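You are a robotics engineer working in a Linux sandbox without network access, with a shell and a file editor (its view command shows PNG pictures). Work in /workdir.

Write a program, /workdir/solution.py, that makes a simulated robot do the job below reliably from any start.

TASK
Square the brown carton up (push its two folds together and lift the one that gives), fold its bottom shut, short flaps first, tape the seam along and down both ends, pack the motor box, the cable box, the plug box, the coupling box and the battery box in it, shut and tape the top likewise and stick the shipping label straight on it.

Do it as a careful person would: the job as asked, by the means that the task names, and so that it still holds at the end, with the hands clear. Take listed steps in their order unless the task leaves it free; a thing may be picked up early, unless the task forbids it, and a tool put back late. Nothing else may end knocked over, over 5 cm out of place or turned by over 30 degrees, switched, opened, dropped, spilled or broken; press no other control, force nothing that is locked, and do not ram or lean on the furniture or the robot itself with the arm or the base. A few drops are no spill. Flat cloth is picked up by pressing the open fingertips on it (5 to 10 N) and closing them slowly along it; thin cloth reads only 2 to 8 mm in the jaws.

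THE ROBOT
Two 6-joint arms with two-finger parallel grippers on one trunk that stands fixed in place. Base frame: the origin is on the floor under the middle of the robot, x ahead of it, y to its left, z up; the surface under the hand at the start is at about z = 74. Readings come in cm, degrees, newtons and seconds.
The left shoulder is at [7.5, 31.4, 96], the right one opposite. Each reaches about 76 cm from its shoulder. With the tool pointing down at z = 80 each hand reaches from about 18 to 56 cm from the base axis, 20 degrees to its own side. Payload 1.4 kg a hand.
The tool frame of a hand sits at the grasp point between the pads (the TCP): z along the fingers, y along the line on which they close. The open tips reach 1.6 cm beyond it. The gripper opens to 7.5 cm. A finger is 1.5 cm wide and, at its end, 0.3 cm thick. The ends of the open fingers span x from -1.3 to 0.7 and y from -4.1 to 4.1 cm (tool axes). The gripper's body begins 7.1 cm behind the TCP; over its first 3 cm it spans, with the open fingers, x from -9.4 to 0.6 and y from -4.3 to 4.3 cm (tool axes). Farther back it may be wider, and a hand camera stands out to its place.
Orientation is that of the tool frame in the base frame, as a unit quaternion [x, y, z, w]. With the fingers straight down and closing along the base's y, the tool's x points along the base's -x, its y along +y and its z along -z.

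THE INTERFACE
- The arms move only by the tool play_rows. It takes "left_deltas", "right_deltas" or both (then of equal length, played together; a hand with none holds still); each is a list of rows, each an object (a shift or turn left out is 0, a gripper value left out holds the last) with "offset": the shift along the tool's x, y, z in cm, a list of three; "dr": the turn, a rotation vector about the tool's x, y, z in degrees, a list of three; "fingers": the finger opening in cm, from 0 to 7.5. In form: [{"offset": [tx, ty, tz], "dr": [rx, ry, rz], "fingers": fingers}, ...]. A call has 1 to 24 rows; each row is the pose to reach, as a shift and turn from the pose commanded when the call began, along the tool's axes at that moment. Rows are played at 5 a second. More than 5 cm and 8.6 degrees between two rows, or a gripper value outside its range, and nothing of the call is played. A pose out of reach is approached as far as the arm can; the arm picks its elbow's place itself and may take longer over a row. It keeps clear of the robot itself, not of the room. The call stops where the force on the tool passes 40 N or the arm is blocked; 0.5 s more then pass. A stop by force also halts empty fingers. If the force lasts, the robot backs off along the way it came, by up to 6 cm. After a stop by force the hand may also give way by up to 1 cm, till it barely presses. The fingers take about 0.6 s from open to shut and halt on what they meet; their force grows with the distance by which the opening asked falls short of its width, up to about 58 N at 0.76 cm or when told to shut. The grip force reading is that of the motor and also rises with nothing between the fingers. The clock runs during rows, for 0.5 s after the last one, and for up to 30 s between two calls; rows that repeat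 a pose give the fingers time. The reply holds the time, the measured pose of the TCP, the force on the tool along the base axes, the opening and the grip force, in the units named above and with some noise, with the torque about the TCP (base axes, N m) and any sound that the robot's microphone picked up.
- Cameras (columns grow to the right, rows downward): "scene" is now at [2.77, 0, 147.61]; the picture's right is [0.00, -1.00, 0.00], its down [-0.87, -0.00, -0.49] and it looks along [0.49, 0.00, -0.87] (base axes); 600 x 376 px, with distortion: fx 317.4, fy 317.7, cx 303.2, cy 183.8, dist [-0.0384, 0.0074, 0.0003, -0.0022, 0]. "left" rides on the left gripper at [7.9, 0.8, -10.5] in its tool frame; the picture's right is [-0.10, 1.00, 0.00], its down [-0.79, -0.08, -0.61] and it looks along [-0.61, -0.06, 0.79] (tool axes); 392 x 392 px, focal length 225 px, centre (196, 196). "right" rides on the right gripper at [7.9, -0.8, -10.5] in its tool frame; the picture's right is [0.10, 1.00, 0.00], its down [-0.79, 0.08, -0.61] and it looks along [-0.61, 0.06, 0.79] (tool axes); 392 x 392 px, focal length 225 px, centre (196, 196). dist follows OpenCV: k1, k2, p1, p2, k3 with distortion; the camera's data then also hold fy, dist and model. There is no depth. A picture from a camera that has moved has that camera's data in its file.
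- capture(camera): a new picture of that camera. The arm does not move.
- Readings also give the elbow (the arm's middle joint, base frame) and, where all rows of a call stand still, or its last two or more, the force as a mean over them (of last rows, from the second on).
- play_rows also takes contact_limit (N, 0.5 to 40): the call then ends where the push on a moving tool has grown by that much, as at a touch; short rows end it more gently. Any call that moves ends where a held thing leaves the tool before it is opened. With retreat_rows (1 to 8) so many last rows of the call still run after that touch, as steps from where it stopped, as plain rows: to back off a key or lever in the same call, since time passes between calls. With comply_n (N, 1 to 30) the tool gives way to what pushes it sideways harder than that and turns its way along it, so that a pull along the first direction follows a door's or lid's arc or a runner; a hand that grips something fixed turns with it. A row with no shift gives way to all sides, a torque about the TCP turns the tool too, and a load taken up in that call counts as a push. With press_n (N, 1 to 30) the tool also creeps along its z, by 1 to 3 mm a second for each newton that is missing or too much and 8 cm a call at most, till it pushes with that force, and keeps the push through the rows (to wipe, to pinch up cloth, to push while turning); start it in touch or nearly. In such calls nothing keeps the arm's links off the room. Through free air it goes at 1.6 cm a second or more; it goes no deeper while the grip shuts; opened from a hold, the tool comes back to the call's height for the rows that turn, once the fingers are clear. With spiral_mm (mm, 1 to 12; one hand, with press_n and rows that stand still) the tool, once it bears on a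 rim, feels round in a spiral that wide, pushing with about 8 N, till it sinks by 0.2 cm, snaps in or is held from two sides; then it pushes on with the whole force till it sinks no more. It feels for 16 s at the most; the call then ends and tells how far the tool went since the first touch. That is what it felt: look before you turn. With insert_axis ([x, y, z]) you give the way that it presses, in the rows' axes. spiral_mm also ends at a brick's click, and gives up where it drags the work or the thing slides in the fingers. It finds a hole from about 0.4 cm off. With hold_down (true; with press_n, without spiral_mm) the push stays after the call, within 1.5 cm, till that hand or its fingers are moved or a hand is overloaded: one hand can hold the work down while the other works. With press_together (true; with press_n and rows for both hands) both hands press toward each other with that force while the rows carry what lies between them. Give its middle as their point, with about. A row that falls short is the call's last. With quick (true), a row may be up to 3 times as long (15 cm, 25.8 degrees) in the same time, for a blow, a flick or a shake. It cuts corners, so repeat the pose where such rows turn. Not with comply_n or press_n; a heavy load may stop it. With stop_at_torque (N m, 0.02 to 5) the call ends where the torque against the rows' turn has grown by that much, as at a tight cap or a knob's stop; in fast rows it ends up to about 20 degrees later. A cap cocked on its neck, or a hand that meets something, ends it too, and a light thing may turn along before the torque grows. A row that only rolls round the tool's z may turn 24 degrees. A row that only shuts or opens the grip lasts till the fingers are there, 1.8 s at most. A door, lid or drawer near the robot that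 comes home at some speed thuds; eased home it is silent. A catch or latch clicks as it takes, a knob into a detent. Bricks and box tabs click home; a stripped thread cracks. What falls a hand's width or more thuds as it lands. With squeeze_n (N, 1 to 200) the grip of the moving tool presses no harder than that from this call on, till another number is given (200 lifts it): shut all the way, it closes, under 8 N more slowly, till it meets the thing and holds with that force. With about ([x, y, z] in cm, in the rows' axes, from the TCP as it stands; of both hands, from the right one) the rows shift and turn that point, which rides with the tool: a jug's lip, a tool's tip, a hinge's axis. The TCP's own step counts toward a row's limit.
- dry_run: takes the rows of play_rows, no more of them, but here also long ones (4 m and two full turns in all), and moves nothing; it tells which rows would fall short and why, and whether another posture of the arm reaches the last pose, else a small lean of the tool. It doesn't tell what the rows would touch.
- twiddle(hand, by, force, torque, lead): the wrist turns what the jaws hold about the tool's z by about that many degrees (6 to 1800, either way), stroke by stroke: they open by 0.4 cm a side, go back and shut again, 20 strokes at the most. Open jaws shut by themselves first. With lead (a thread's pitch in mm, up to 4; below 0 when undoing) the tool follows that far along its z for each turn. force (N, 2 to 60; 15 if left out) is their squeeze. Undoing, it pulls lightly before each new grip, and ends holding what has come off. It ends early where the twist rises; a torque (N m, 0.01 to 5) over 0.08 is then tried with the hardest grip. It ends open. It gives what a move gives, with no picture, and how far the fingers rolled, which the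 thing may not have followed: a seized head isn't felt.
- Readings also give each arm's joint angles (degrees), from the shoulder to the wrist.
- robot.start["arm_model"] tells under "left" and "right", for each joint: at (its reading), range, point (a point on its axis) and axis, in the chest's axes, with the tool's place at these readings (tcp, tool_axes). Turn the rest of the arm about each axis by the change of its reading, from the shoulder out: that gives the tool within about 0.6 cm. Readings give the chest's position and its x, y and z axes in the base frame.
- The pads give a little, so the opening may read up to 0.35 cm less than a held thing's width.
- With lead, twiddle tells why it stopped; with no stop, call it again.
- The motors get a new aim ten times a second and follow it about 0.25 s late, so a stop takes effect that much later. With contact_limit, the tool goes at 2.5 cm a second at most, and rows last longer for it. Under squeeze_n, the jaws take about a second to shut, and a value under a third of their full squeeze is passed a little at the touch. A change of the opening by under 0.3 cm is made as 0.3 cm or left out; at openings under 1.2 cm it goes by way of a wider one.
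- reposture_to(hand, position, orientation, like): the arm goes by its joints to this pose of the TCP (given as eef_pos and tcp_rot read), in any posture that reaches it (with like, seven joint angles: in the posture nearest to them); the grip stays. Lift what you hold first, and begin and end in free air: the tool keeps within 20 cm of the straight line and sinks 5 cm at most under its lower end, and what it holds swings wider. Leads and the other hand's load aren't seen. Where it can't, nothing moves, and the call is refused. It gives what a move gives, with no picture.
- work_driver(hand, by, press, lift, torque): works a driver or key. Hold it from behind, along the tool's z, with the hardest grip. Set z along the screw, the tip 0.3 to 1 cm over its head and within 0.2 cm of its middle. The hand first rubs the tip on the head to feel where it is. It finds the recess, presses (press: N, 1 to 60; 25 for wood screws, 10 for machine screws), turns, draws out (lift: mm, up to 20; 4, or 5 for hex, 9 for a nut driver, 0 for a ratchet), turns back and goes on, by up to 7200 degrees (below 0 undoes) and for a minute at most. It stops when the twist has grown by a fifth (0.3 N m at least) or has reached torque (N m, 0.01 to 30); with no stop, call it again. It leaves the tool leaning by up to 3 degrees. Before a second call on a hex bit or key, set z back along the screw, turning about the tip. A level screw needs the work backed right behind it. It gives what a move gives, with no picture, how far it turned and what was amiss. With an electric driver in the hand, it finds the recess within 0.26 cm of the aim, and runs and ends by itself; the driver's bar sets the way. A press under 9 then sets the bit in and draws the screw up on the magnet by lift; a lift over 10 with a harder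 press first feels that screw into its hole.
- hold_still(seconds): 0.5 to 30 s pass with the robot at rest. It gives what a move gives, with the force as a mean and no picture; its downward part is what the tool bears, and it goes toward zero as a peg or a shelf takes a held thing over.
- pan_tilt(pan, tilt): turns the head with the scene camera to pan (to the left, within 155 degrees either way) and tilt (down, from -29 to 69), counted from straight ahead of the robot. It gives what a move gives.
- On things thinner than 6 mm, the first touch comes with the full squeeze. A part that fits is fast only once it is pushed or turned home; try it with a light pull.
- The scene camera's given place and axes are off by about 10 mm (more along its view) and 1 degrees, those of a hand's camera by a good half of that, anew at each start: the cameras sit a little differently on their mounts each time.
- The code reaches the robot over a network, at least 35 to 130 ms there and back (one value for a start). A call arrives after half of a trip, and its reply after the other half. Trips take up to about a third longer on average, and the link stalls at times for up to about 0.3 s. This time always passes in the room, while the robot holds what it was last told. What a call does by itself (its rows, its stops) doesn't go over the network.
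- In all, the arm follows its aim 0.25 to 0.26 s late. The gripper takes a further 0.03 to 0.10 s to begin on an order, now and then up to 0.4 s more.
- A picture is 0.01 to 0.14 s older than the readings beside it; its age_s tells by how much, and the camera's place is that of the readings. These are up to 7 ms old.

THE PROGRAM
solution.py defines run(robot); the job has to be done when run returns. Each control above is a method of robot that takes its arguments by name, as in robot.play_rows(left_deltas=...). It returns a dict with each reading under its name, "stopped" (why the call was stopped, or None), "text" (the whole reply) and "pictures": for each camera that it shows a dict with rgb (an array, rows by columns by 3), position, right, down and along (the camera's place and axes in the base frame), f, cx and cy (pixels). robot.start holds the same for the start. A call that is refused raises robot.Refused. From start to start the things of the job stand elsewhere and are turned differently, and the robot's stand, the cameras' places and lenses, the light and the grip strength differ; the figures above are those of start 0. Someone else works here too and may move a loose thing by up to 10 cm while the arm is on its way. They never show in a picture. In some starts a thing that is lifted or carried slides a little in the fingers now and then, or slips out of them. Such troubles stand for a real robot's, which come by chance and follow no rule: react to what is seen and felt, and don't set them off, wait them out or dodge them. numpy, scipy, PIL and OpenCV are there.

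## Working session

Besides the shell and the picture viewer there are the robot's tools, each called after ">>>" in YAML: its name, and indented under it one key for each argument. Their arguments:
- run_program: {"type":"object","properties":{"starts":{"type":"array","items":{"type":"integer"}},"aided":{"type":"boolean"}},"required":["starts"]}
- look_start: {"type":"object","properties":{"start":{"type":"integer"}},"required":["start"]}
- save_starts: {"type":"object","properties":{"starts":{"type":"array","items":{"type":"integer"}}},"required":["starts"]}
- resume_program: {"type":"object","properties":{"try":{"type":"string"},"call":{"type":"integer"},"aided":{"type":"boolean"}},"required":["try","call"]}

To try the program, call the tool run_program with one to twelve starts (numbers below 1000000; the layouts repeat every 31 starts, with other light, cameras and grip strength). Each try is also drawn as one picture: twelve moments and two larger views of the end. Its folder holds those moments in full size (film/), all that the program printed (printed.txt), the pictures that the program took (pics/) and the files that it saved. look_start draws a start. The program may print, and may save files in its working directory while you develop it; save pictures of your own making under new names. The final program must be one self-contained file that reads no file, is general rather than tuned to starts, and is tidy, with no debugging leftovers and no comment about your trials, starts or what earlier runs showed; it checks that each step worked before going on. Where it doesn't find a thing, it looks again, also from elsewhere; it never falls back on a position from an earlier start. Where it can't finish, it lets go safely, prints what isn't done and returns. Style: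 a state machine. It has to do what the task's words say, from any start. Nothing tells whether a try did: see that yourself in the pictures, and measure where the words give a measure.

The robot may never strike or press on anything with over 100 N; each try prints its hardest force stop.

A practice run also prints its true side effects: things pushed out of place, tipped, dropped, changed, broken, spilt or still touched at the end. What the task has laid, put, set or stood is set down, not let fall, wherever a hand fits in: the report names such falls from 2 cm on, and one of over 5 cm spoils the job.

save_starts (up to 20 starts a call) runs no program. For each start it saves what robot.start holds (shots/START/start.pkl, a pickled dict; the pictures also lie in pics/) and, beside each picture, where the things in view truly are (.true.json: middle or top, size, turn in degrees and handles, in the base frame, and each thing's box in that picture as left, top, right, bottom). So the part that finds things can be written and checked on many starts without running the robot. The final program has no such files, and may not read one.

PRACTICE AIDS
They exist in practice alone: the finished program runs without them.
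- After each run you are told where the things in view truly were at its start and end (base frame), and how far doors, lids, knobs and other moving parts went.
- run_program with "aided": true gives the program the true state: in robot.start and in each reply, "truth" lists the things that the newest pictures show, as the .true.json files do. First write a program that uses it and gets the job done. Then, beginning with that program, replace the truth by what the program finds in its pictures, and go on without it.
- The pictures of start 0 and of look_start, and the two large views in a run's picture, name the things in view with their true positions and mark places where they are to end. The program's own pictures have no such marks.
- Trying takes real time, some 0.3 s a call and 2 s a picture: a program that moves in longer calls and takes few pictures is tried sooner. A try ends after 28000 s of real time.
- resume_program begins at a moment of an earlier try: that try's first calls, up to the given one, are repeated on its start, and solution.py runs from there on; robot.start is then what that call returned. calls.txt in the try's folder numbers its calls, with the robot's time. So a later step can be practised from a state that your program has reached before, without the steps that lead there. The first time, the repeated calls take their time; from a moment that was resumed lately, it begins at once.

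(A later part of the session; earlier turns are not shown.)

View /workdir/runs/157_start51/film.png

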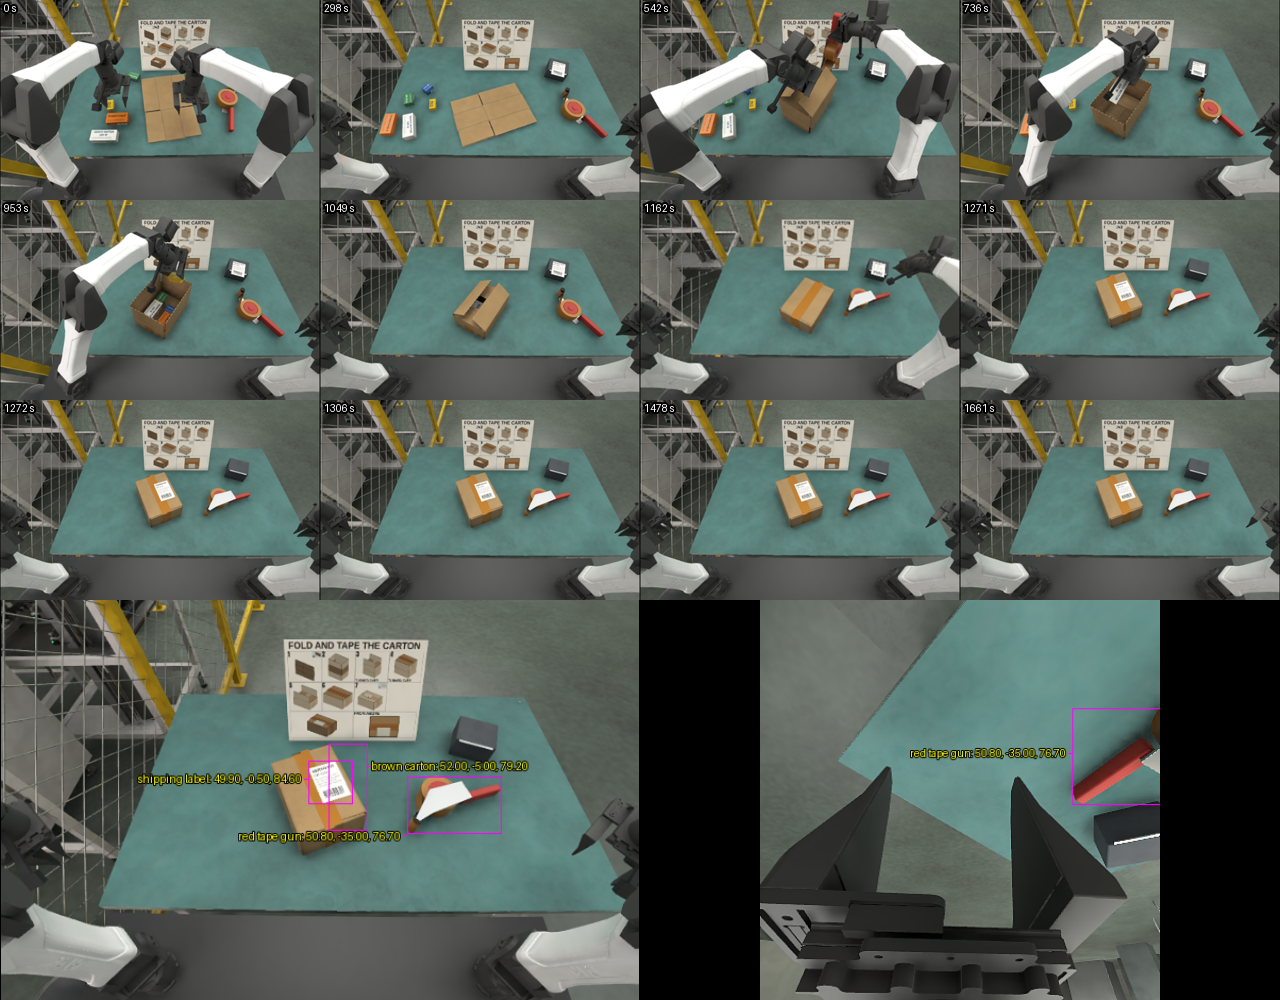

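View /workdir/runs/157_start58/film.png

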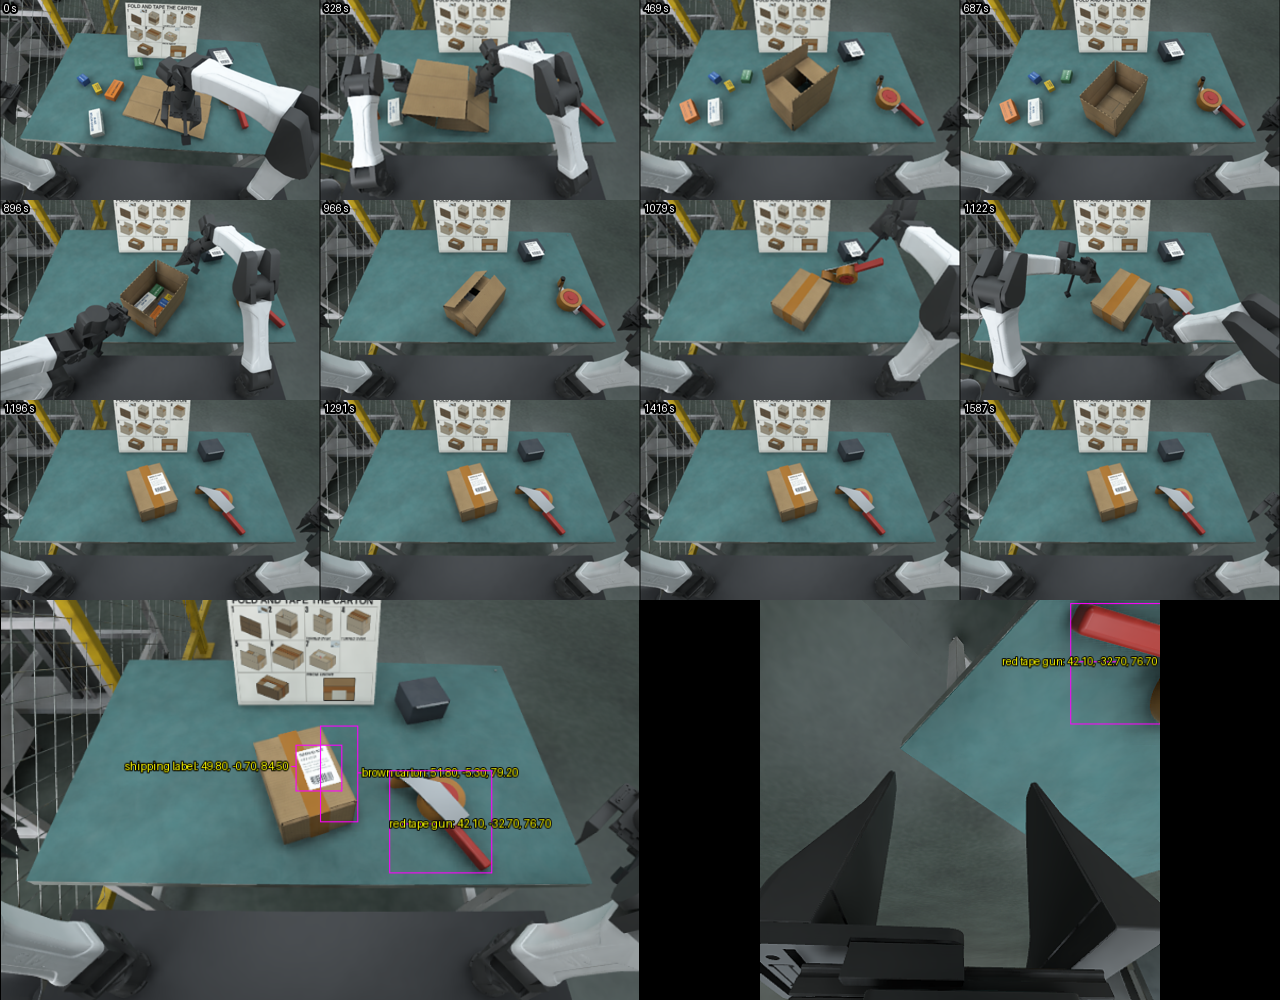

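```bash
cd /workdir && sed -n 1,164p new/job.py
```

```text
def flap_path(C, flap, keys, angles, force, along=0):
    """Poses and pushes that fold a flap through these angles.

    keys give, for some angles, the fingertips' distance from the hinge and their heading, lean and roll."""
    out, distance, hinge = FLAPS[flap]
    poses, pushes = [], []
    for angle in angles:
        r, heading, lean, roll = (np.interp(angle, [key[0] for key in keys], column) for column in np.array(keys).T[1:])
        face = out * cos(angle) + Z * sin(angle)
        p = out * distance + Z * hinge + r * (Z * cos(angle) - out * sin(angle)) + 0.25 * face + along * X
        poses.append(C @ tip(p, aim(heading, lean, roll)))
        pushes.append(-C[:3, :3] @ face * force * np.clip(angle / 20 + 0.15, 0, 1))
    return poses, pushes


def box_grip(size, lean, offset, heading=0):
    """The tool's pose in a box's frame."""
    depth = min(0.7 + 0.02 * lean, size[2] - 2.1)
    return pose(turn(Z, heading) @ vec(offset, 0, size[2] / 2 - depth), aim(heading, lean))


def box_grips(size, leans):
    """The grips that fit a box, each with its width."""
    return [(box_grip(size, lean, offset, 90 * k), size[1 - k % 2]) for k in range(4) if size[1 - k % 2] < 6.1
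            for lean in leans for offset in {0, -max(size[k % 2] / 2 - 2.5, 0)}]


def gun_grip(lean, along, depth, heading):
    """The tool's pose in the gun's frame, on the handle, with the fingers leaning toward the nose."""
    R = turn(Y, -lean) @ aim(heading, 0)
    return pose(vec(along, HANDLE[1], 0) + R[:, 2] * depth, R)


class Job:
    """The state machine. A state is a method that does one step, checks it and gives the next state."""
    STATES = {"calibrate": "measure the cameras and the arms", "survey": "find the things",
              "stage_gun": "lay the tape gun ready", "clear": "make room for the carton", "slide": "slide the flat carton to its place",
              "square": "square the carton up", "turn_over": "stand the carton bottom up", "true_up": "make its corners square",
              "bottom_short": "fold the bottom's short flaps", "bottom_long": "fold the bottom's long flaps", "tape_bottom": "tape the bottom",
              "turn_upright": "turn the carton upright", "pack": "pack the boxes",
              "top_short": "fold the top's short flaps", "top_long": "fold the top's long flaps", "tape_top": "tape the top",
              "label": "stick the label on", "rub_label": "rub the label down", "return_gun": "put the tape gun back"}
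    TRIES = 6

    # Where the carton is worked on (x, y, yaw).
    OPENING, ACROSS, TAPING, PACKING, LABELLING = (41, 0, 2), (42, 0, -90), (45, -2, -33), (42.5, 0, -34), (48, 3, 25)
    TAPING_GRIP = gun_grip(15, -5.3, 1.2, 180)
    GUN_GRIPS = [gun_grip(lean, along, 0.6, heading) for lean, along, heading in
                 ((0, -6.5, 0), (0, -6.5, 180), (20, -6, 0), (-20, -7.5, 180), (35, -5.5, 0), (-33, -9, 180), (48, -5.5, 0), (-45, -12, 180))]

    # Corner angle, push, right tip below its fold, left tip up its wall, and the hands' leans.
    SQUARING = [(5, 9, 0, 0, 56, 0), (8, 14, 0, 0, 56, 0), (15, 19, 0, 0, 56, 0), (22, 9, 0, 0, 54, 0), (32, 6, 0, 0, 50, 0),
                (45, 4, 0.5, 0, 46, 0), (60, 3, 1.5, 0, 44, 0), (75, 3, 2.5, 0, 40, 0), (80, 2, 2.5, 1.5, 38, 0), (90, 2, 2.5, 2, 40, 0),
                (105, 3, 3, 4, 52, 10), (120, 3, 3, 5, 62, 20), (137, 6, 3, 6, 68, 25), (120, 1, 3, 5, 62, 20), (100, 0, 3, 5, 62, 10)]

    # A box's place in the carton (x, y), how far beyond it and how tilted toward the middle it goes in, and the lean and offset of its grip.
    SLOTS = {"motor": (-3.6, 4.9, 0, 17, 8, 4.1), "cable": (-4.4, -4.4, 0, 15, 2, 3.6), "plug": (7.3, 5.1, 0, 20, 33, -1.3),
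             "coupling": (2.7, -3.5, 2.6, 13, 20, 0), "battery": (8.4, -4.3, 0, 20, 39, -0.7)}

    def __init__(self, robot):
        self.bench = Bench(robot)
        self.rig, self.eyes, self.room = self.bench.rig, self.bench.eyes, self.bench.room
        self.gun_home = self.gun_ready = None
        self.packed = []
        self.state, self.failures = "calibrate", collections.Counter()

    def run(self):
        while self.state != "done":
            self.step()
            if self.failures[self.state] >= self.TRIES:
                names = list(self.STATES)
                print("Not done:", "; ".join(self.STATES[name] for name in names[names.index(self.state):]))
                return
        print("The carton is packed, taped and labelled.")

    def step(self):
        try:
            if self.bench.hold:
                self.bench.let_go()
            self.state = getattr(self, self.state)()
        except Trouble as trouble:
            print("Could not %s: %s." % (self.STATES[self.state], trouble))
            self.failures[self.state] += 1
            for _ in range(3):
                with contextlib.suppress(Trouble):
                    self.bench.let_go()
                    break

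    # Making ready

    def calibrate(self):
        self.room.things["unknown"] = [block(pose((60, 0, TABLE + 4)), (90, 130, 8)), block(pose((80, 0, TABLE + 16)), (28, 130, 32))]
        self.rig.park()
        self.bench.note_carton(self.eyes.calibrate(), "lying")
        return "survey"

    def survey(self):
        self.eyes.surroundings(self.eyes.capture("scene"))
        self.bench.look("gun", "label", *BOXES)
        del self.room.things["unknown"]
        return "stage_gun"

    def site(self):
        """Balls that cover the room which the carton and the hands need until the carton stands."""
        sheet = np.array([(x, y, 2, 2.5) for x in np.linspace(-12.5, 12.5, 8) for y in np.linspace(-20, 20.5, 13)])
        frames = [self.sheet(share) for share in np.linspace(0, 1, 4 + int(self.turning() / 30))]
        hands = [self.lane(paths[h], 0, h, 0.7) for paths in (self.sliding()[1], self.squaring(*self.OPENING, 0)[0]) for h in HANDS]
        return np.vstack([placed(F, sheet) for F in frames] + hands + [(*self.PACKING[:2], TABLE, 19)])

    def elbow_room(self, name, T, site):
        """The gap from a thing at T to the site, and its least gap to another thing or the table's edge."""
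        blocks = self.bench.blocks(name, T)
        points = corners(blocks[:1] if name == "gun" else blocks)[0]
        balls = GUN_BALLS if name == "gun" else box_balls(self.eyes.size[name])
        others = leeway(placed(T, balls), self.room.blocks(("table", "trunk", "carton", name)))
        return leeway(site, blocks), min(others, min(map(self.eyes.inside_table, points)) + 1)

    def stage_gun(self):
        """Turn the gun so that the right hand can take it as it must for taping."""
        bench = self.bench
        bench.look("gun", "carton")
        site = self.site()

        def merit(G):
            free, apart = self.elbow_room("gun", G, site)
            if min(free, apart) < 0:
                return min(free, apart) - 200
            poses = [back(G @ grip, way) for grip in (self.GUN_GRIPS[0], self.TAPING_GRIP) for way in (0, 7)]
            return self.rig.rate("right", poses, 5.5, ["gun"]) + 3 * min(free, 2) + 3 * min(apart, 4)
        self.gun_ready = max((flat(x, y, yaw, GUN_HEIGHT) for x in range(28, 53, 3) for y in range(-55, -30, 3) for yaw in range(35, 80, 10)), key=merit)
        self.move_gun(self.gun_ready, 3, 12)
        return "clear"

    def gun_way(self, goal):
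        """How to take the gun, its grip then, and where to lay it: at its goal or, if no one grip serves both places, part of the way round.

        A far gun is taken with the fingers tilted about its handle, and turns with them as they shut."""
        def rate(T):
            return min(self.rig.rate("right", [T, back(T, 7)], 5.5, ["gun"]), 12)
        ways = [(rate(self.bench.place["gun"] @ taking) - 0.1 * i - abs(tilt) / 4, taking, grip) for i, grip in enumerate(self.GUN_GRIPS)
                for tilt in (0, -24, 24) for taking in [pose(HANDLE, turn(X, tilt)) @ pose(-HANDLE) @ grip]]
        stops = [flat(x, y, bearing(goal[:3, 0]) + off, GUN_HEIGHT) for off in (0, -40, 40, -80, 80, -120, 120) for x in (38, 44, 32) for y in (-45, -52, -38)]
        for G in [goal] + [G for G in stops if leeway(placed(G, GUN_BALLS), self.room.blocks(("table", "gun"))) > 1]:
            for merit, taking, grip in sorted(ways, key=first, reverse=True):
                if merit > -6 and rate(G @ grip) > 3:
                    return taking, grip, G
        raise Trouble("the gun cannot be got at")

    def move_gun(self, goal, *tolerance):
        bench = self.bench
        for _ in range(4):
            bench.look("gun")
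            if self.gun_home is not None and near(bench.place["gun"], goal, *tolerance):
                return
            taking, grip, stop = self.gun_way(goal)
            bench.pick("right", "gun", taking, 2.1, 200)
            bench.carry("right", "gun", grip, bench.hold[3])
            if self.gun_home is None:
                self.gun_home = bench.hold[3]
            bench.put(stop)
        raise Trouble("the gun does not lie as it is put")
```

```bash
cd /workdir && sed -n 565,635p new/job.py; sed -n 720,755p new/job.py; sed -n 818,830p new/job.py; grep -n -i "gun" new/see.py new/model.py new/eyes.py new/bench.py new/room.py new/rig.py
```

```text
    def tape(self):
        """Run the gun up the far end, along the seam and down the near end, while the left hand holds the flaps and the carton."""
        bench, rig = self.bench, self.rig
        if self.failures[self.state]:
            with contextlib.suppress(Trouble):
                return self.check_tape()
        self.move_gun(self.gun_ready, 3, 12)
        self.move_carton(self.TAPING)
        bench.pick("right", "gun", self.TAPING_GRIP, 2.1, 200)
        top, drift = up(bench.frame(), LID), np.zeros(3)

        def gun_at(x, z, pitch):
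            R = np.column_stack([vec(-cos(pitch), 0, -sin(pitch)), vec(sin(pitch), 0, -cos(pitch)), -Y])
            return top @ pose(vec(x, 0, z) - drift - R @ ROLLER, R) @ bench.hold[2]

        def roll(*keys):
            """A key gives the roller's place along the seam and over the top, the gun's pitch, and the push along and up. Gives the height reached."""
            rig.follow({"right": [gun_at(*key[:3]) for key in keys]}, step=1, deg=3,
                       push={"right": [top[:3, :3] @ vec(key[3], 0, key[4]) for key in keys]})
            _, aside, height = apply(inv(top) @ rig.now["right"], rig.point["right"])
            drift[1] = np.clip(drift[1] + 0.6 * aside, -1, 1)
            return height

        def left_at(x, y, z, heading, lean):
            return top @ tip((x, y, z), aim(heading, lean))
        rig.travel({"right": pose((-10, -18, 7)) @ gun_at(17, -4, 92)})
        bench.approach({"right": gun_at(17, -4, 92), "left": left_at(-7, 0, 8, 0, 35)}, {"left": 7.5})
        bench.regauge((2, 10))
        rig.follow({"left": [left_at(-7, 0, z, 0, 35) for z in (4, 0.1, 0)]}, step=1, push={"left": [NONE, -8 * Z, -14 * Z]})
        if rig.lag("left")[2] > 1.5:
            raise Trouble("the flaps do not lie flat")
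        bench.note_flaps(**dict(zip(FLAPS, SHUT)))
        roll((15, -5.3, 92, 0, 0))
        rig.settle("right")
        roll((13.6, -5.3, 92, 0, 0), (13.5, -5.3, 92, -7, 0), (13.5, -1.7, 92, -7, 0.7))
        roll((13.5, -1.5, 92, -1.5, 0.7), (13.4, 1.2, 93, -1, 0.7), (12, 1.6, 95, -0.5, 0))
        if abs(roll((11.7, 1.15, 96, -0.5, -7), (8, 1.15, 100, -1, -8), (3, 1.15, 100, -1, -8)) - 1.15) > 1.5:
            raise Trouble("the roller does not run on the seam")
        rig.follow({"left": [left_at(-7, 0, 0, 0, 35), left_at(-8.5, 1, 4, 0, 38), left_at(-8.5, 14, 7, 0, 38)]}, step=2, fingers={"left": 7.5})
        roll((-4, 1.15, 120, -1, -8))
        roll((-10.5, 1.15, 148, -1, -7))
        rig.travel({"left": left_at(0.5, 7, 4, -62, 62)}, {"left": 0})
        rig.follow({"left": [left_at(1, 3, z, -65, 62) for z in (1.5, 0.2, 0)]}, step=1, push={"left": [NONE, NONE, -14 * Z]})
        roll((-11.5, 1.15, 150, -1, -6))
        if not any(roll((-13, 0.8, 150, -0.7 * pull, -3)) < 0.6 for pull in range(1, 7)):
            raise Trouble("the roller does not come over the edge")
        roll((-13.7, -1.2, 150, 0.5, -1), (-13.5, -1.6, 150, 7, -0.5))
        roll((-13.5, -5.1, 150, 8, -0.7))
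        roll((-13.5, -5.1, 150, 0, 0), (-16.5, -5, 144, 0, 0))
        rig.follow({"right": [pose(-3 * top[:3, 1]) @ gun_at(-22.3, -4, 121)]}, step=1, deg=3)
        rig.follow({"left": [left_at(1, 3, 0, -65, 62), left_at(0.5, 7, 5, -62, 62)]})
        rig.park("left")
        bench.put(self.gun_ready)
        self.check_tape()

    def check_tape(self):
        bench, eyes = self.bench, self.eyes
        top = up(bench.look("carton"), LID)
        if not eyes.taped(eyes.capture("scene"), apply(top, np.outer(range(-10, 11, 2), X)), top[:3, 1]):
            raise Trouble("the tape does not cover the whole seam")
        bench.note_flaps(**dict(zip(FLAPS, SHUT)))
        for hand, end in (("left", "near"), ("right", "far")):
            out, distance, _ = FLAPS[end]
            points = apply(top, [out * (distance + 0.2) - depth * Z for depth in (1.3, 2.5, 3.7)])
            if not any(eyes.taped(pic, points, top[:3, 1]) for pic in eyes.views(hand, points[1], 3, top[:3, :3] @ out)):
                raise Trouble("there is no tape down the %s end" % end)

    def tape_bottom(self):
        self.tape()
        return "turn_upright"

    def top_long(self):
        """The left hand holds both short flaps down, with its fingertips and its camera's housing, till the right flap lies over them."""
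        bench, rig = self.bench, self.rig
        C = self.move_carton(self.PACKING) if self.failures["top_long"] else bench.look("carton")
        if self.failures["top_long"] > self.failures["top_short"] and max(bench.carton[4::2]) < 25:
            self.failures["top_short"] += 1
            return "top_short"
        right, left = ({h: (h, [(0, 7.5, heading, 65, 0), (90, 7, heading, 45, 0)], along)} for h, heading, along in (("right", 90, 5), ("left", -50, -1)))

        def brace(z, y=3.6):
            return C @ tip((7.8, y, z), aim(0, 49, 5))
        bench.approach({"left": brace(12.7)}, {"left": 0})
        rig.carry("left", point=vec(3, 0, -3))
        rig.follow({"left": [brace(8.7)]}, step=1)
        rig.settle("left")
        rig.follow({"left": [brace(4.7), brace(2.5), brace(2.5)]}, step=1, push={"left": [-3 * Z, -9 * Z, -13 * Z]})
        self.before_flaps(C, right)
        self.fold(C, right, (-3, 8, 20, 35, 48, 60), 7.5)
        self.check_folded(right)
        rig.follow({"left": [brace(3.7), brace(8.7), brace(14.7, 6.6)]})
        rig.carry("left")
        self.fold(C, right, (70, 80, 90), 7)
        rig.press({"right": -12 * Z})
        bench.note_flaps(right=90, far=90, near=90)
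        self.before_flaps(C, left)
        self.fold(C, left, (-3, 8, 20, 35, 50, 65, 80, 91), 7.5)
        self.check_folded(left)
        rig.press(dict.fromkeys(HANDS, -10 * Z))
        rig.wait(3)
        self.leave_flaps(C, {**left, **right}, 91, 52)
        return "tape_top"

    def tape_top(self):
        self.tape()
        return "label"

        return "return_gun"

    def return_gun(self):
        self.move_gun(self.gun_home, 2.5, 15)
        return "done"


def run(robot):
    Job(robot).run()
new/model.py:12:WEIGHT = {"motor": 4.6, "cable": 1.8, "plug": 0.85, "coupling": 0.75, "battery": 0.35, "gun": 4.5}
new/model.py:14:# The gun's frame: x from the handle to the nose, z along the roll's axle, which stands upright on the table.
new/model.py:15:GUN_HEIGHT = TABLE + 2.9
new/model.py:17:GUN_BALLS = np.array([(*HUB, 6.0), (9.5, -2.5, 0, 3.2), (13.5, -4.2, 0, 3.2)] + [(x, -1.44, 0, 1.8) for x in (-4, -7.5, -11, -14)])
new/model.py:65:def gun_blocks(G):
new/model.py:75:    """The gun's handle and the face of its hub."""
new/model.py:84:    """The gun's handle, its roll and the tape from there to the roller, these two with the side plate behind them."""
new/eyes.py:165:        """The pose of a box, the gun or the label: about the pose near, or else anywhere but in the blocks taken."""
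new/eyes.py:169:        return self.gun(pic, guesses) if name == "gun" else self.label(pic, guesses, taken)
new/eyes.py:201:    def gun(self, pic, guesses):
new/eyes.py:203:            middles = np.array(list(self.middles(pic, "red", GUN_HEIGHT + 2, (8, 70))))
new/eyes.py:208:        score, values = match(sight, lambda v: red_parts(flat(*v, GUN_HEIGHT)), guesses, (1.5, 1.5, 6), (14, 9, 6, 4, 3, 2))
new/eyes.py:209:        return flat(*values, GUN_HEIGHT) if score > 0.5 else None
new/eyes.py:223:        """The tool's pose in the frame of the box or gun that it holds, which may have slid or turned between the pads.
new/eyes.py:225:        The drawings on the white board would pass for a box's edges. The gun's tilt shows only to the head, which sees it edge on."""
new/bench.py:19:        return [block(T, self.eyes.size[name])] if name in BOXES else gun_blocks(T) if name == "gun" else feeder_blocks(T)
new/bench.py:59:            hand = "right" if name in ("gun", "label") else "left"
new/bench.py:124:        balls, centre, point = (GUN_BALLS, 2.5 * X, ROLLER) if name == "gun" else (box_balls(self.eyes.size[name]), NONE, NONE)
```

```bash
cd /workdir && cat new/bench.py; sed -n 10,20p new/model.py; sed -n 60,100p new/model.py; sed -n 160,262p new/eyes.py
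```

```text
class Bench:
    """Keeps track of the things on the table, picks them up and sets them down."""
    LOOKOUTS = {"left": ((35, 35), (55, 35), (60, 12), (30, 12)), "right": ((38, -38), (62, -35), (50, -12))}

    # How freely the carton's values are fitted, and the corner angles with which it is looked for: standing, and lying.
    SEARCH = ((3, 3, 8, 3, 8, 8, 8, 8), (90, 120, 60)), ((3, 3, 8, 20), (85, 45, 5))

    def __init__(self, robot):
        self.rig = Rig(robot)
        self.eyes = Eyes(self.rig)
        self.room = self.rig.room
        self.place, self.seen, self.doubted = {}, [], {}
        self.hold = None
        self.stance, self.carton = "lying", None

    def blocks(self, name, T):
        return [block(T, self.eyes.size[name])] if name in BOXES else gun_blocks(T) if name == "gun" else feeder_blocks(T)

    def note(self, name, T):
        self.place[name] = T
        self.room.things[name] = self.blocks(name, T)

    def shape(self, values):
        return lying_blocks(values) if self.stance == "lying" else standing_blocks(values, self.stance)

    def note_carton(self, values, stance=None):
        self.stance, self.carton = stance or self.stance, vec(*values)
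        self.room.things["carton"] = self.shape(self.carton)

    def note_flaps(self, **angles):
        self.note_carton([*self.carton[:4]] + [angles.get(flap, now) for flap, now in zip(FLAPS, self.carton[4:])])

    def frame(self):
        return lying(*self.carton) if self.stance == "lying" else standing(self.carton, self.stance)

    def spot(self, pic, name, anywhere=True):
        """Look for a thing in the picture, first where it was, and note it if it is there."""
        if name == "carton":
            spread, angles = self.SEARCH[self.stance == "lying"]
            score, values = self.eyes.carton(pic, self.shape, self.carton, spread, angles * anywhere)
            if score > 0.45:
                self.note_carton(values)
            return score > 0.45
        T = self.eyes.thing(pic, name, self.place[name]) if name in self.place else None
        if T is None and anywhere:
            T = self.eyes.thing(pic, name, taken=self.room.blocks(("table", "trunk", "unknown", name)))
        if T is not None:
            self.note(name, T)
        return T is not None

    def look(self, *names):
        """Look over the table with the arms aside. What the head misses of the things named, a hand looks for."""
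        self.rig.park()
        pic = self.eyes.capture("scene")
        self.seen = [name for name in dict.fromkeys(("carton", *names, *self.place)) if self.spot(pic, name)]
        for name in (name for name in names if name not in self.seen):
            hand = "right" if name in ("gun", "label") else "left"
            last = self.frame() if name == "carton" else self.place.get(name)
            targets = ([] if last is None else [last[:2, 3]]) + list(self.LOOKOUTS[hand])
            views = (pic for p in targets for pic in self.eyes.views(hand, vec(*p, TABLE + 3), 2))
            if not any(self.spot(pic, name) for pic in views):
                raise Trouble("the %s is not to be seen" % name)
        return self.frame()

    def toppled(self, place):
        """Whether the carton that was stood on its top at this place lies on a wall instead. Fallen away from the robot, its top faces the robot."""
        self.rig.park()
        pic = self.eyes.capture("scene")
        upright = self.eyes.carton(pic, self.shape, self.carton, *self.SEARCH[0])[0]
        score, values = self.eyes.carton(pic, lying_blocks, vec(place[0] + 10, place[1], 0, 87), *self.SEARCH[1])
        if score > max(0.55, upright - 0.1):
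            self.note_carton(values + (0, 0, 180 * (values[0] > place[0] + 6), 0), "lying")
        return self.stance == "lying"

    def approach(self, goals, fingers):
        """Bring the hands near the carton, and see that it is still where it was.

        Where they hid it before and it has been seen there since, that will do."""
        before, C, doubted = self.carton, self.frame(), self.doubted.pop("carton", None)
        self.rig.reach(goals, fingers)
        found = self.spot(self.eyes.capture("scene"), "carton", False)
        if not (found and near(C, self.frame(), 1.1, 5)) and (doubted is None or not near(C, doubted, 0.7, 3)):
            self.doubted["carton"] = C
            raise Trouble("the carton is not seen where it was")
        self.note_carton(before)

    def confirm(self, hand, name):
        """The pose of a thing as a hand sees it from near by; it must still be about where it was.

        Where the hand could not make it out before and the head has seen it there since, the head's word will do."""
        before, doubted = self.place[name], self.doubted.pop(name, None)
        found = self.spot(self.eyes.capture(hand), name)
        if not found and (doubted is None or name not in self.seen or not near(before, doubted, 1, 8)):
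            self.doubted[name] = before
            raise Trouble("the hand does not see the %s" % name)
        if not near(before, self.place[name], 3, 15):
            raise Trouble("the %s is no longer where it was" % name)
        return self.place[name]

    def pick(self, hand, name, grip, width, squeeze, way=None):
        """Grip a thing after a close look. grip is the tool's pose in the thing's frame, way the shift from which it comes in."""
        rig = self.rig
        way = -7 * grip[:3, 2] if way is None else way
        opening = min(width + 3.3, 7.5) if width else 5.5
        rig.reach({hand: self.place[name] @ pose(way) @ grip}, {hand: opening})
        T = self.confirm(hand, name)
        rig.follow({hand: [T @ pose(0.55 * way) @ grip]})
        rig.settle(hand)
        rig.follow({hand: [T @ grip]}, step=1)
        rig.grip(hand, 0, 6, squeeze_n=squeeze)
        if abs(rig.opening[hand] + 0.1 - width) > 0.55:
            rig.grip(hand, opening)
            rig.follow({hand: [T @ pose(way) @ grip]})
            raise Trouble("the fingers have missed the %s" % name)
        if width:
            del self.room.things[name]
            self.carry(hand, name, grip, self.place.pop(name))
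            rig.follow({hand: [up(T @ grip, 0.8), up(T @ pose(0.3 * way) @ grip, 3)]}, step=1)

    def carry(self, hand, name, grip, source):
        self.hold = (hand, name, grip, source)
        balls, centre, point = (GUN_BALLS, 2.5 * X, ROLLER) if name == "gun" else (box_balls(self.eyes.size[name]), NONE, NONE)
        B = inv(grip)
        self.rig.carry(hand, placed(B, balls), WEIGHT[name], apply(B, centre), apply(B, point))

    def regauge(self, most):
        """See how the thing sits in the fingers now, and give that grip. It may have moved by most (cm, degrees)."""
        hand, name, grip, source = self.hold
        seen = self.eyes.held(hand, name, grip)
        self.carry(hand, name, seen, source)
        if not near(grip, seen, *most):
            raise Trouble("the %s has slid in the fingers" % name)
        return seen

    def lower(self, T):
        """Set the held thing down at T, from just above, and open the fingers a little."""
        rig = self.rig
        hand, name, grip, _ = self.hold
        rig.follow({hand: [up(T @ grip, 1.2)]}, step=1)
        rig.settle(hand)
        rig.follow({hand: [T @ grip]}, step=0.4)
        rig.carry(hand)
        rig.press({hand: -Z})
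        self.hold = None
        rig.grip(hand, rig.opening[hand] + 0.9)

    def room_near(self, T):
        """The pose nearest to T in which there is room for the held box and for the arm, as the box now sits in the fingers."""
        rig, (hand, name, grip, _) = self.rig, self.hold

        def merit(S):
            apart = leeway(placed(S, box_balls(self.eyes.size[name])), self.room.blocks(("table", name)))
            inside = min(map(self.eyes.inside_table, corners(self.blocks(name, S))[0]))
            return min(rig.rate(hand, [S @ grip, back(S @ grip, 6)], rig.opening[hand] + 2.4) - 2, 20 * apart + 10, 20 * inside + 30, 0)
        rig.carry(hand)
        if merit(T) < 0:
            poses = [pose((x, y, 0)) @ T @ flat(0, 0, yaw, 0) for x in (0, -6, 6, 12) for y in (0, -6, 6, -12) for yaw in range(-150, 181, 30)]
            T = max(poses, key=lambda S: merit(S) - np.dot(gap(T, S), (0.1, 0.01)))
        self.carry(*self.hold)
        return T

    def put(self, T):
        """Set the held thing down on the table."""
        rig = self.rig
        hand, name, grip, _ = self.hold
        T = self.room_near(T) if name in BOXES else T
        rig.travel({hand: up(T @ pose(-2 * grip[:3, 2]) @ grip, 3)})
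        self.lower(T)
        self.note(name, T)
        rig.grip(hand, rig.opening[hand] + 1.5, 2)
        rig.follow({hand: [back(T @ grip, 6)]})

    def let_go(self):
        """After trouble: take the empty hands away, then set down what is held."""
        rig = self.rig
        empty = [h for h in HANDS if not self.hold or h != self.hold[0]]
        for h in empty:
            rig.carry(h)
            with contextlib.suppress(Trouble):
                rig.follow({h: [rig.now[h]]})
                rig.grip(h, max(rig.opening[h], 1.5), 2)
            with contextlib.suppress(Trouble):
                rig.back_off(h)
        if not self.hold:
            return rig.park()
        hand, name, _, source = self.hold
        rig.back_off(hand)
        with contextlib.suppress(Trouble):
            rig.park(*empty)
        if rig.opening[hand] > 1:
            self.put(source)
        else:
            self.hold = None
            self.note(name, source)
        self.let_go()
BOXES = {"motor": ((12.5, 5.2, 4.3), "white"), "cable": ((11.0, 5.5, 3.6), "orange tape"), "plug": ((7.0, 4.8, 3.2), "green"),
         "coupling": ((4.2, 5.2, 4.0), "blue"), "battery": ((3.4, 6.0, 2.6), "yellow")}
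WEIGHT = {"motor": 4.6, "cable": 1.8, "plug": 0.85, "coupling": 0.75, "battery": 0.35, "gun": 4.5}

# The gun's frame: x from the handle to the nose, z along the roll's axle, which stands upright on the table.
GUN_HEIGHT = TABLE + 2.9
HUB, HANDLE, ROLLER = vec(3.62, 1.15, 0), vec(-8.72, -1.44, 0), vec(13.9, -4.65, 0)
GUN_BALLS = np.array([(*HUB, 6.0), (9.5, -2.5, 0, 3.2), (13.5, -4.2, 0, 3.2)] + [(x, -1.44, 0, 1.8) for x in (-4, -7.5, -11, -14)])

# The label's frame: x along it, away from the end that sticks out of the feeder.
LABEL, LABEL_HEIGHT = (11.4, 7.6, 0.02), TABLE + 7.5

def box_pose(values, size):
    return flat(*values[:3], TABLE + size[2] / 2)


def gun_blocks(G):
    return [block(G @ pose(HUB), (10.8, 10.8, 5.8)), block(G @ pose(HANDLE), (12.6, 2.2, 3)), block(G @ pose((12, -3, 0)), (6.5, 5.5, 5.8))]


def disc(T, radius, height):
    """A disc, made of strips."""
    return [block(T @ flat(0, 0, angle, 0), (2 * radius * cos(5), 2 * radius * sin(5), height)) for angle in range(0, 180, 10)]


def red_parts(G):
    """The gun's handle and the face of its hub."""
    return [block(G @ pose(HANDLE), (12.4, 2.05, 2.6))] + disc(G @ pose(HUB + 2.45 * Z), 3.56, 0.1)


def tape_roll(G):
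    return disc(G @ pose(HUB), 5.33, 4.8)


def bright_parts(G):
    """The gun's handle, its roll and the tape from there to the roller, these two with the side plate behind them."""
    plate = G @ pose(-0.2 * Z)
    return red_parts(G)[:1] + disc(plate @ pose(HUB), 5.33, 5.2) + [block(plate @ flat(10.8, -2.6, -33, 0), (7, 1.5, 5.2))]


def feeder_blocks(L):
    return [block(L @ pose((2.7, 0, -3.8)), (11, 11.5, 7.5))]
                            for p in self.middles(pic, self.CARD, middle[2], (200, 2000)) for yaw in (0, -25, 25, -50, 50)]
            score, values = match(sight, shape, guesses, spread, reaches)
        return score, values

    def thing(self, pic, name, near=None, taken=()):
        """The pose of a box, the gun or the label: about the pose near, or else anywhere but in the blocks taken."""
        guesses = None if near is None else [(*near[:2, 3], bearing(near[:3, 0]))]
        if name in BOXES:
            return self.box(pic, name, guesses, taken)
        return self.gun(pic, guesses) if name == "gun" else self.label(pic, guesses, taken)

    def level(self, sight, shape, height, guesses, spread, reaches):
        """How well a thing that lies level at this height fits, and its pose. Seen from a hand, the height may be a little off."""
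        spread = (*spread, 0.01 if sight[0].hand is None else 0.3)
        score, values = match(sight, lambda v: shape(flat(*v)), [(*guess, height) for guess in guesses], spread, reaches)
        return (score, flat(*values)) if score and abs(values[3] - height) < 2.2 else (0, None)

    def box(self, pic, name, guesses, taken):
        """Glare may make a box look grey or brown, and at the table's edge it stands against the floor.

        One that has fallen may lie on another side; then its size is noted anew."""
        size, colour = self.size[name], BOXES[name][1]
        sights = (pic, colour + " grey", "table brown"), (pic, colour + " grey brown tape", "table"), (pic, colour, "not " + colour)

        def laid(size, *search):
            return max(((*self.level(sight, lambda T: [block(T, size)], TABLE + size[2] / 2, *search), size) for sight in sights), key=first)
        if guesses:
            score, T, _ = laid(size, guesses, (1, 1, 8), (14, 9, 6, 4, 3, 2))
            return T if score > 0.55 else None
        areas = size[0] * size[1] * vec(0.25, 3)
        middles = {p for glare in ("", " grey brown") for p in self.middles(pic, colour, TABLE + 0.7 * size[2], areas, taken, glare)}
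        search = [(*p, yaw) for p in middles for yaw in range(0, 180, 30)], (2, 2, 25), (6, 5, 4, 3, 2, 2)
        best = laid(size, *search)
        if best[0] < 0.7:
            sides = [s for s in itertools.permutations(size) if s[2] < 7.5 and (s[0] > s[1]) == (size[0] > size[1])]
            best = max((laid(s, *search) for s in sides), key=lambda found: found[0] + 0.12 * (found[2] == size))
        if best[0] < 0.55:
            return None
        self.size[name] = best[2]
        return best[1]

    def gun(self, pic, guesses):
        if not guesses:
            middles = np.array(list(self.middles(pic, "red", GUN_HEIGHT + 2, (8, 70))))
            pairs = [(hub, bearing(hub - handle) - bearing(HUB - HANDLE)) for hub, handle in itertools.permutations(middles, 2)
                     if 9 < np.linalg.norm(hub - handle) < 16]
            guesses = [(*(hub - (turn(Z, yaw) @ HUB)[:2]), yaw) for hub, yaw in pairs]
        sight = (pic, "red", "table tape brown orange")
        score, values = match(sight, lambda v: red_parts(flat(*v, GUN_HEIGHT)), guesses, (1.5, 1.5, 6), (14, 9, 6, 4, 3, 2))
        return flat(*values, GUN_HEIGHT) if score > 0.5 else None

    def label(self, pic, guesses, taken=(), height=LABEL_HEIGHT):
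        guesses = guesses or [(*p, yaw) for p in self.middles(pic, "paper", height, (35, 130), taken) for yaw in (0, -30, 30, -60, 60)]
        reaches = (8, 6, 4, 3, 2, 2) if pic.hand is None else (24, 16, 10, 6, 4, 3, 2, 2)
        score, T = self.level((pic, "paper", "not paper"), lambda T: [block(T, LABEL)], height, guesses, (2, 2, 20), reaches)
        return T if score > 0.5 else None

    def taped(self, pic, points, across):
        """Whether there is tape at all of these points: it shows less blue than the card on either side of it."""
        blue = sample(pic.tint[..., 1], pic.project(points[:, None] + np.outer((-5.5, 5.5, -1.2, 0, 1.2), across)))
        return (blue[:, :2].min(1) - blue[:, 2:].min(1)).min() > 0.12

    def held(self, hand, name, grip):
        """The tool's pose in the frame of the box or gun that it holds, which may have slid or turned between the pads.

        The drawings on the white board would pass for a box's edges. The gun's tilt shows only to the head, which sees it edge on."""
        pic = self.capture(hand)

        def refit(grip, sight, shape, angles, spread, reaches):
            guesses = [(0, 0, 0, 0, angle, 0) for angle in angles]
            score, values = match(sight, lambda v: shape(pic.hand @ nudge(v) @ inv(grip)), guesses, spread, reaches)
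            return grip @ inv(nudge(values)) if score > 0.3 else grip
        close = (30, 20, 12, 8, 5, 3, 3)
        if name in BOXES:
            if "board" in self.rig.room.things:
                pic.blank(self.rig.room.things["board"])
            sight = (pic, BOXES[name][1] + " white", "table brown")
            return refit(grip, sight, lambda T: [block(T, self.size[name])], (0, -8, 8), (0.6, 0.15, 0.4, 0.7, 5, 0.7), close)
        grip = refit(grip, (pic, "orange tape yellow", "not orange tape yellow red"), tape_roll, [0], (0.6, 0.15, 0.4, 0.7, 1, 0.7), close)
        sight = (self.capture("scene"), "red orange tape brown", "table grey dark")
        return refit(grip, sight, bright_parts, (0, -5, 5), (0.15, 0.15, 0.7, 1, 4, 1), (7, 5, 4, 3, 2, 2))
```

```bash
cd /workdir && for s in 51 58 53; do echo == $s; grep -n -i -E "left the tool|blocked|thud|out of reach" runs/157_start$s/calls.txt | cut -c1-260 | head -12; done; head -3 runs/157_start58/calls.txt | cut -c1-300; cat runs/157_start53/printed.txt
```

```text
== 51
== 58
== 53
1 4.4 s play_rows
2 5.2 s reposture_to
3 6.0 s reposture_to
Could not fold the top's long flaps: a move was cut short (out of reach).
Could not fold the top's long flaps: a move was cut short (out of reach).
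Could not tape the top: a move was cut short (stopped in row 12 (right hand): the arm was blocked (hand on something outside); the commanded pose is now the measured one).
Could not tape the top: a move was cut short (stopped in row 11 (right hand): the arm was blocked (hand on something outside); the commanded pose is now the measured one).
Could not tape the top: a move was cut short (stopped in row 11 (right hand): the arm was blocked (hand on something outside); the commanded pose is now the measured one).
The carton is packed, taped and labelled.
```

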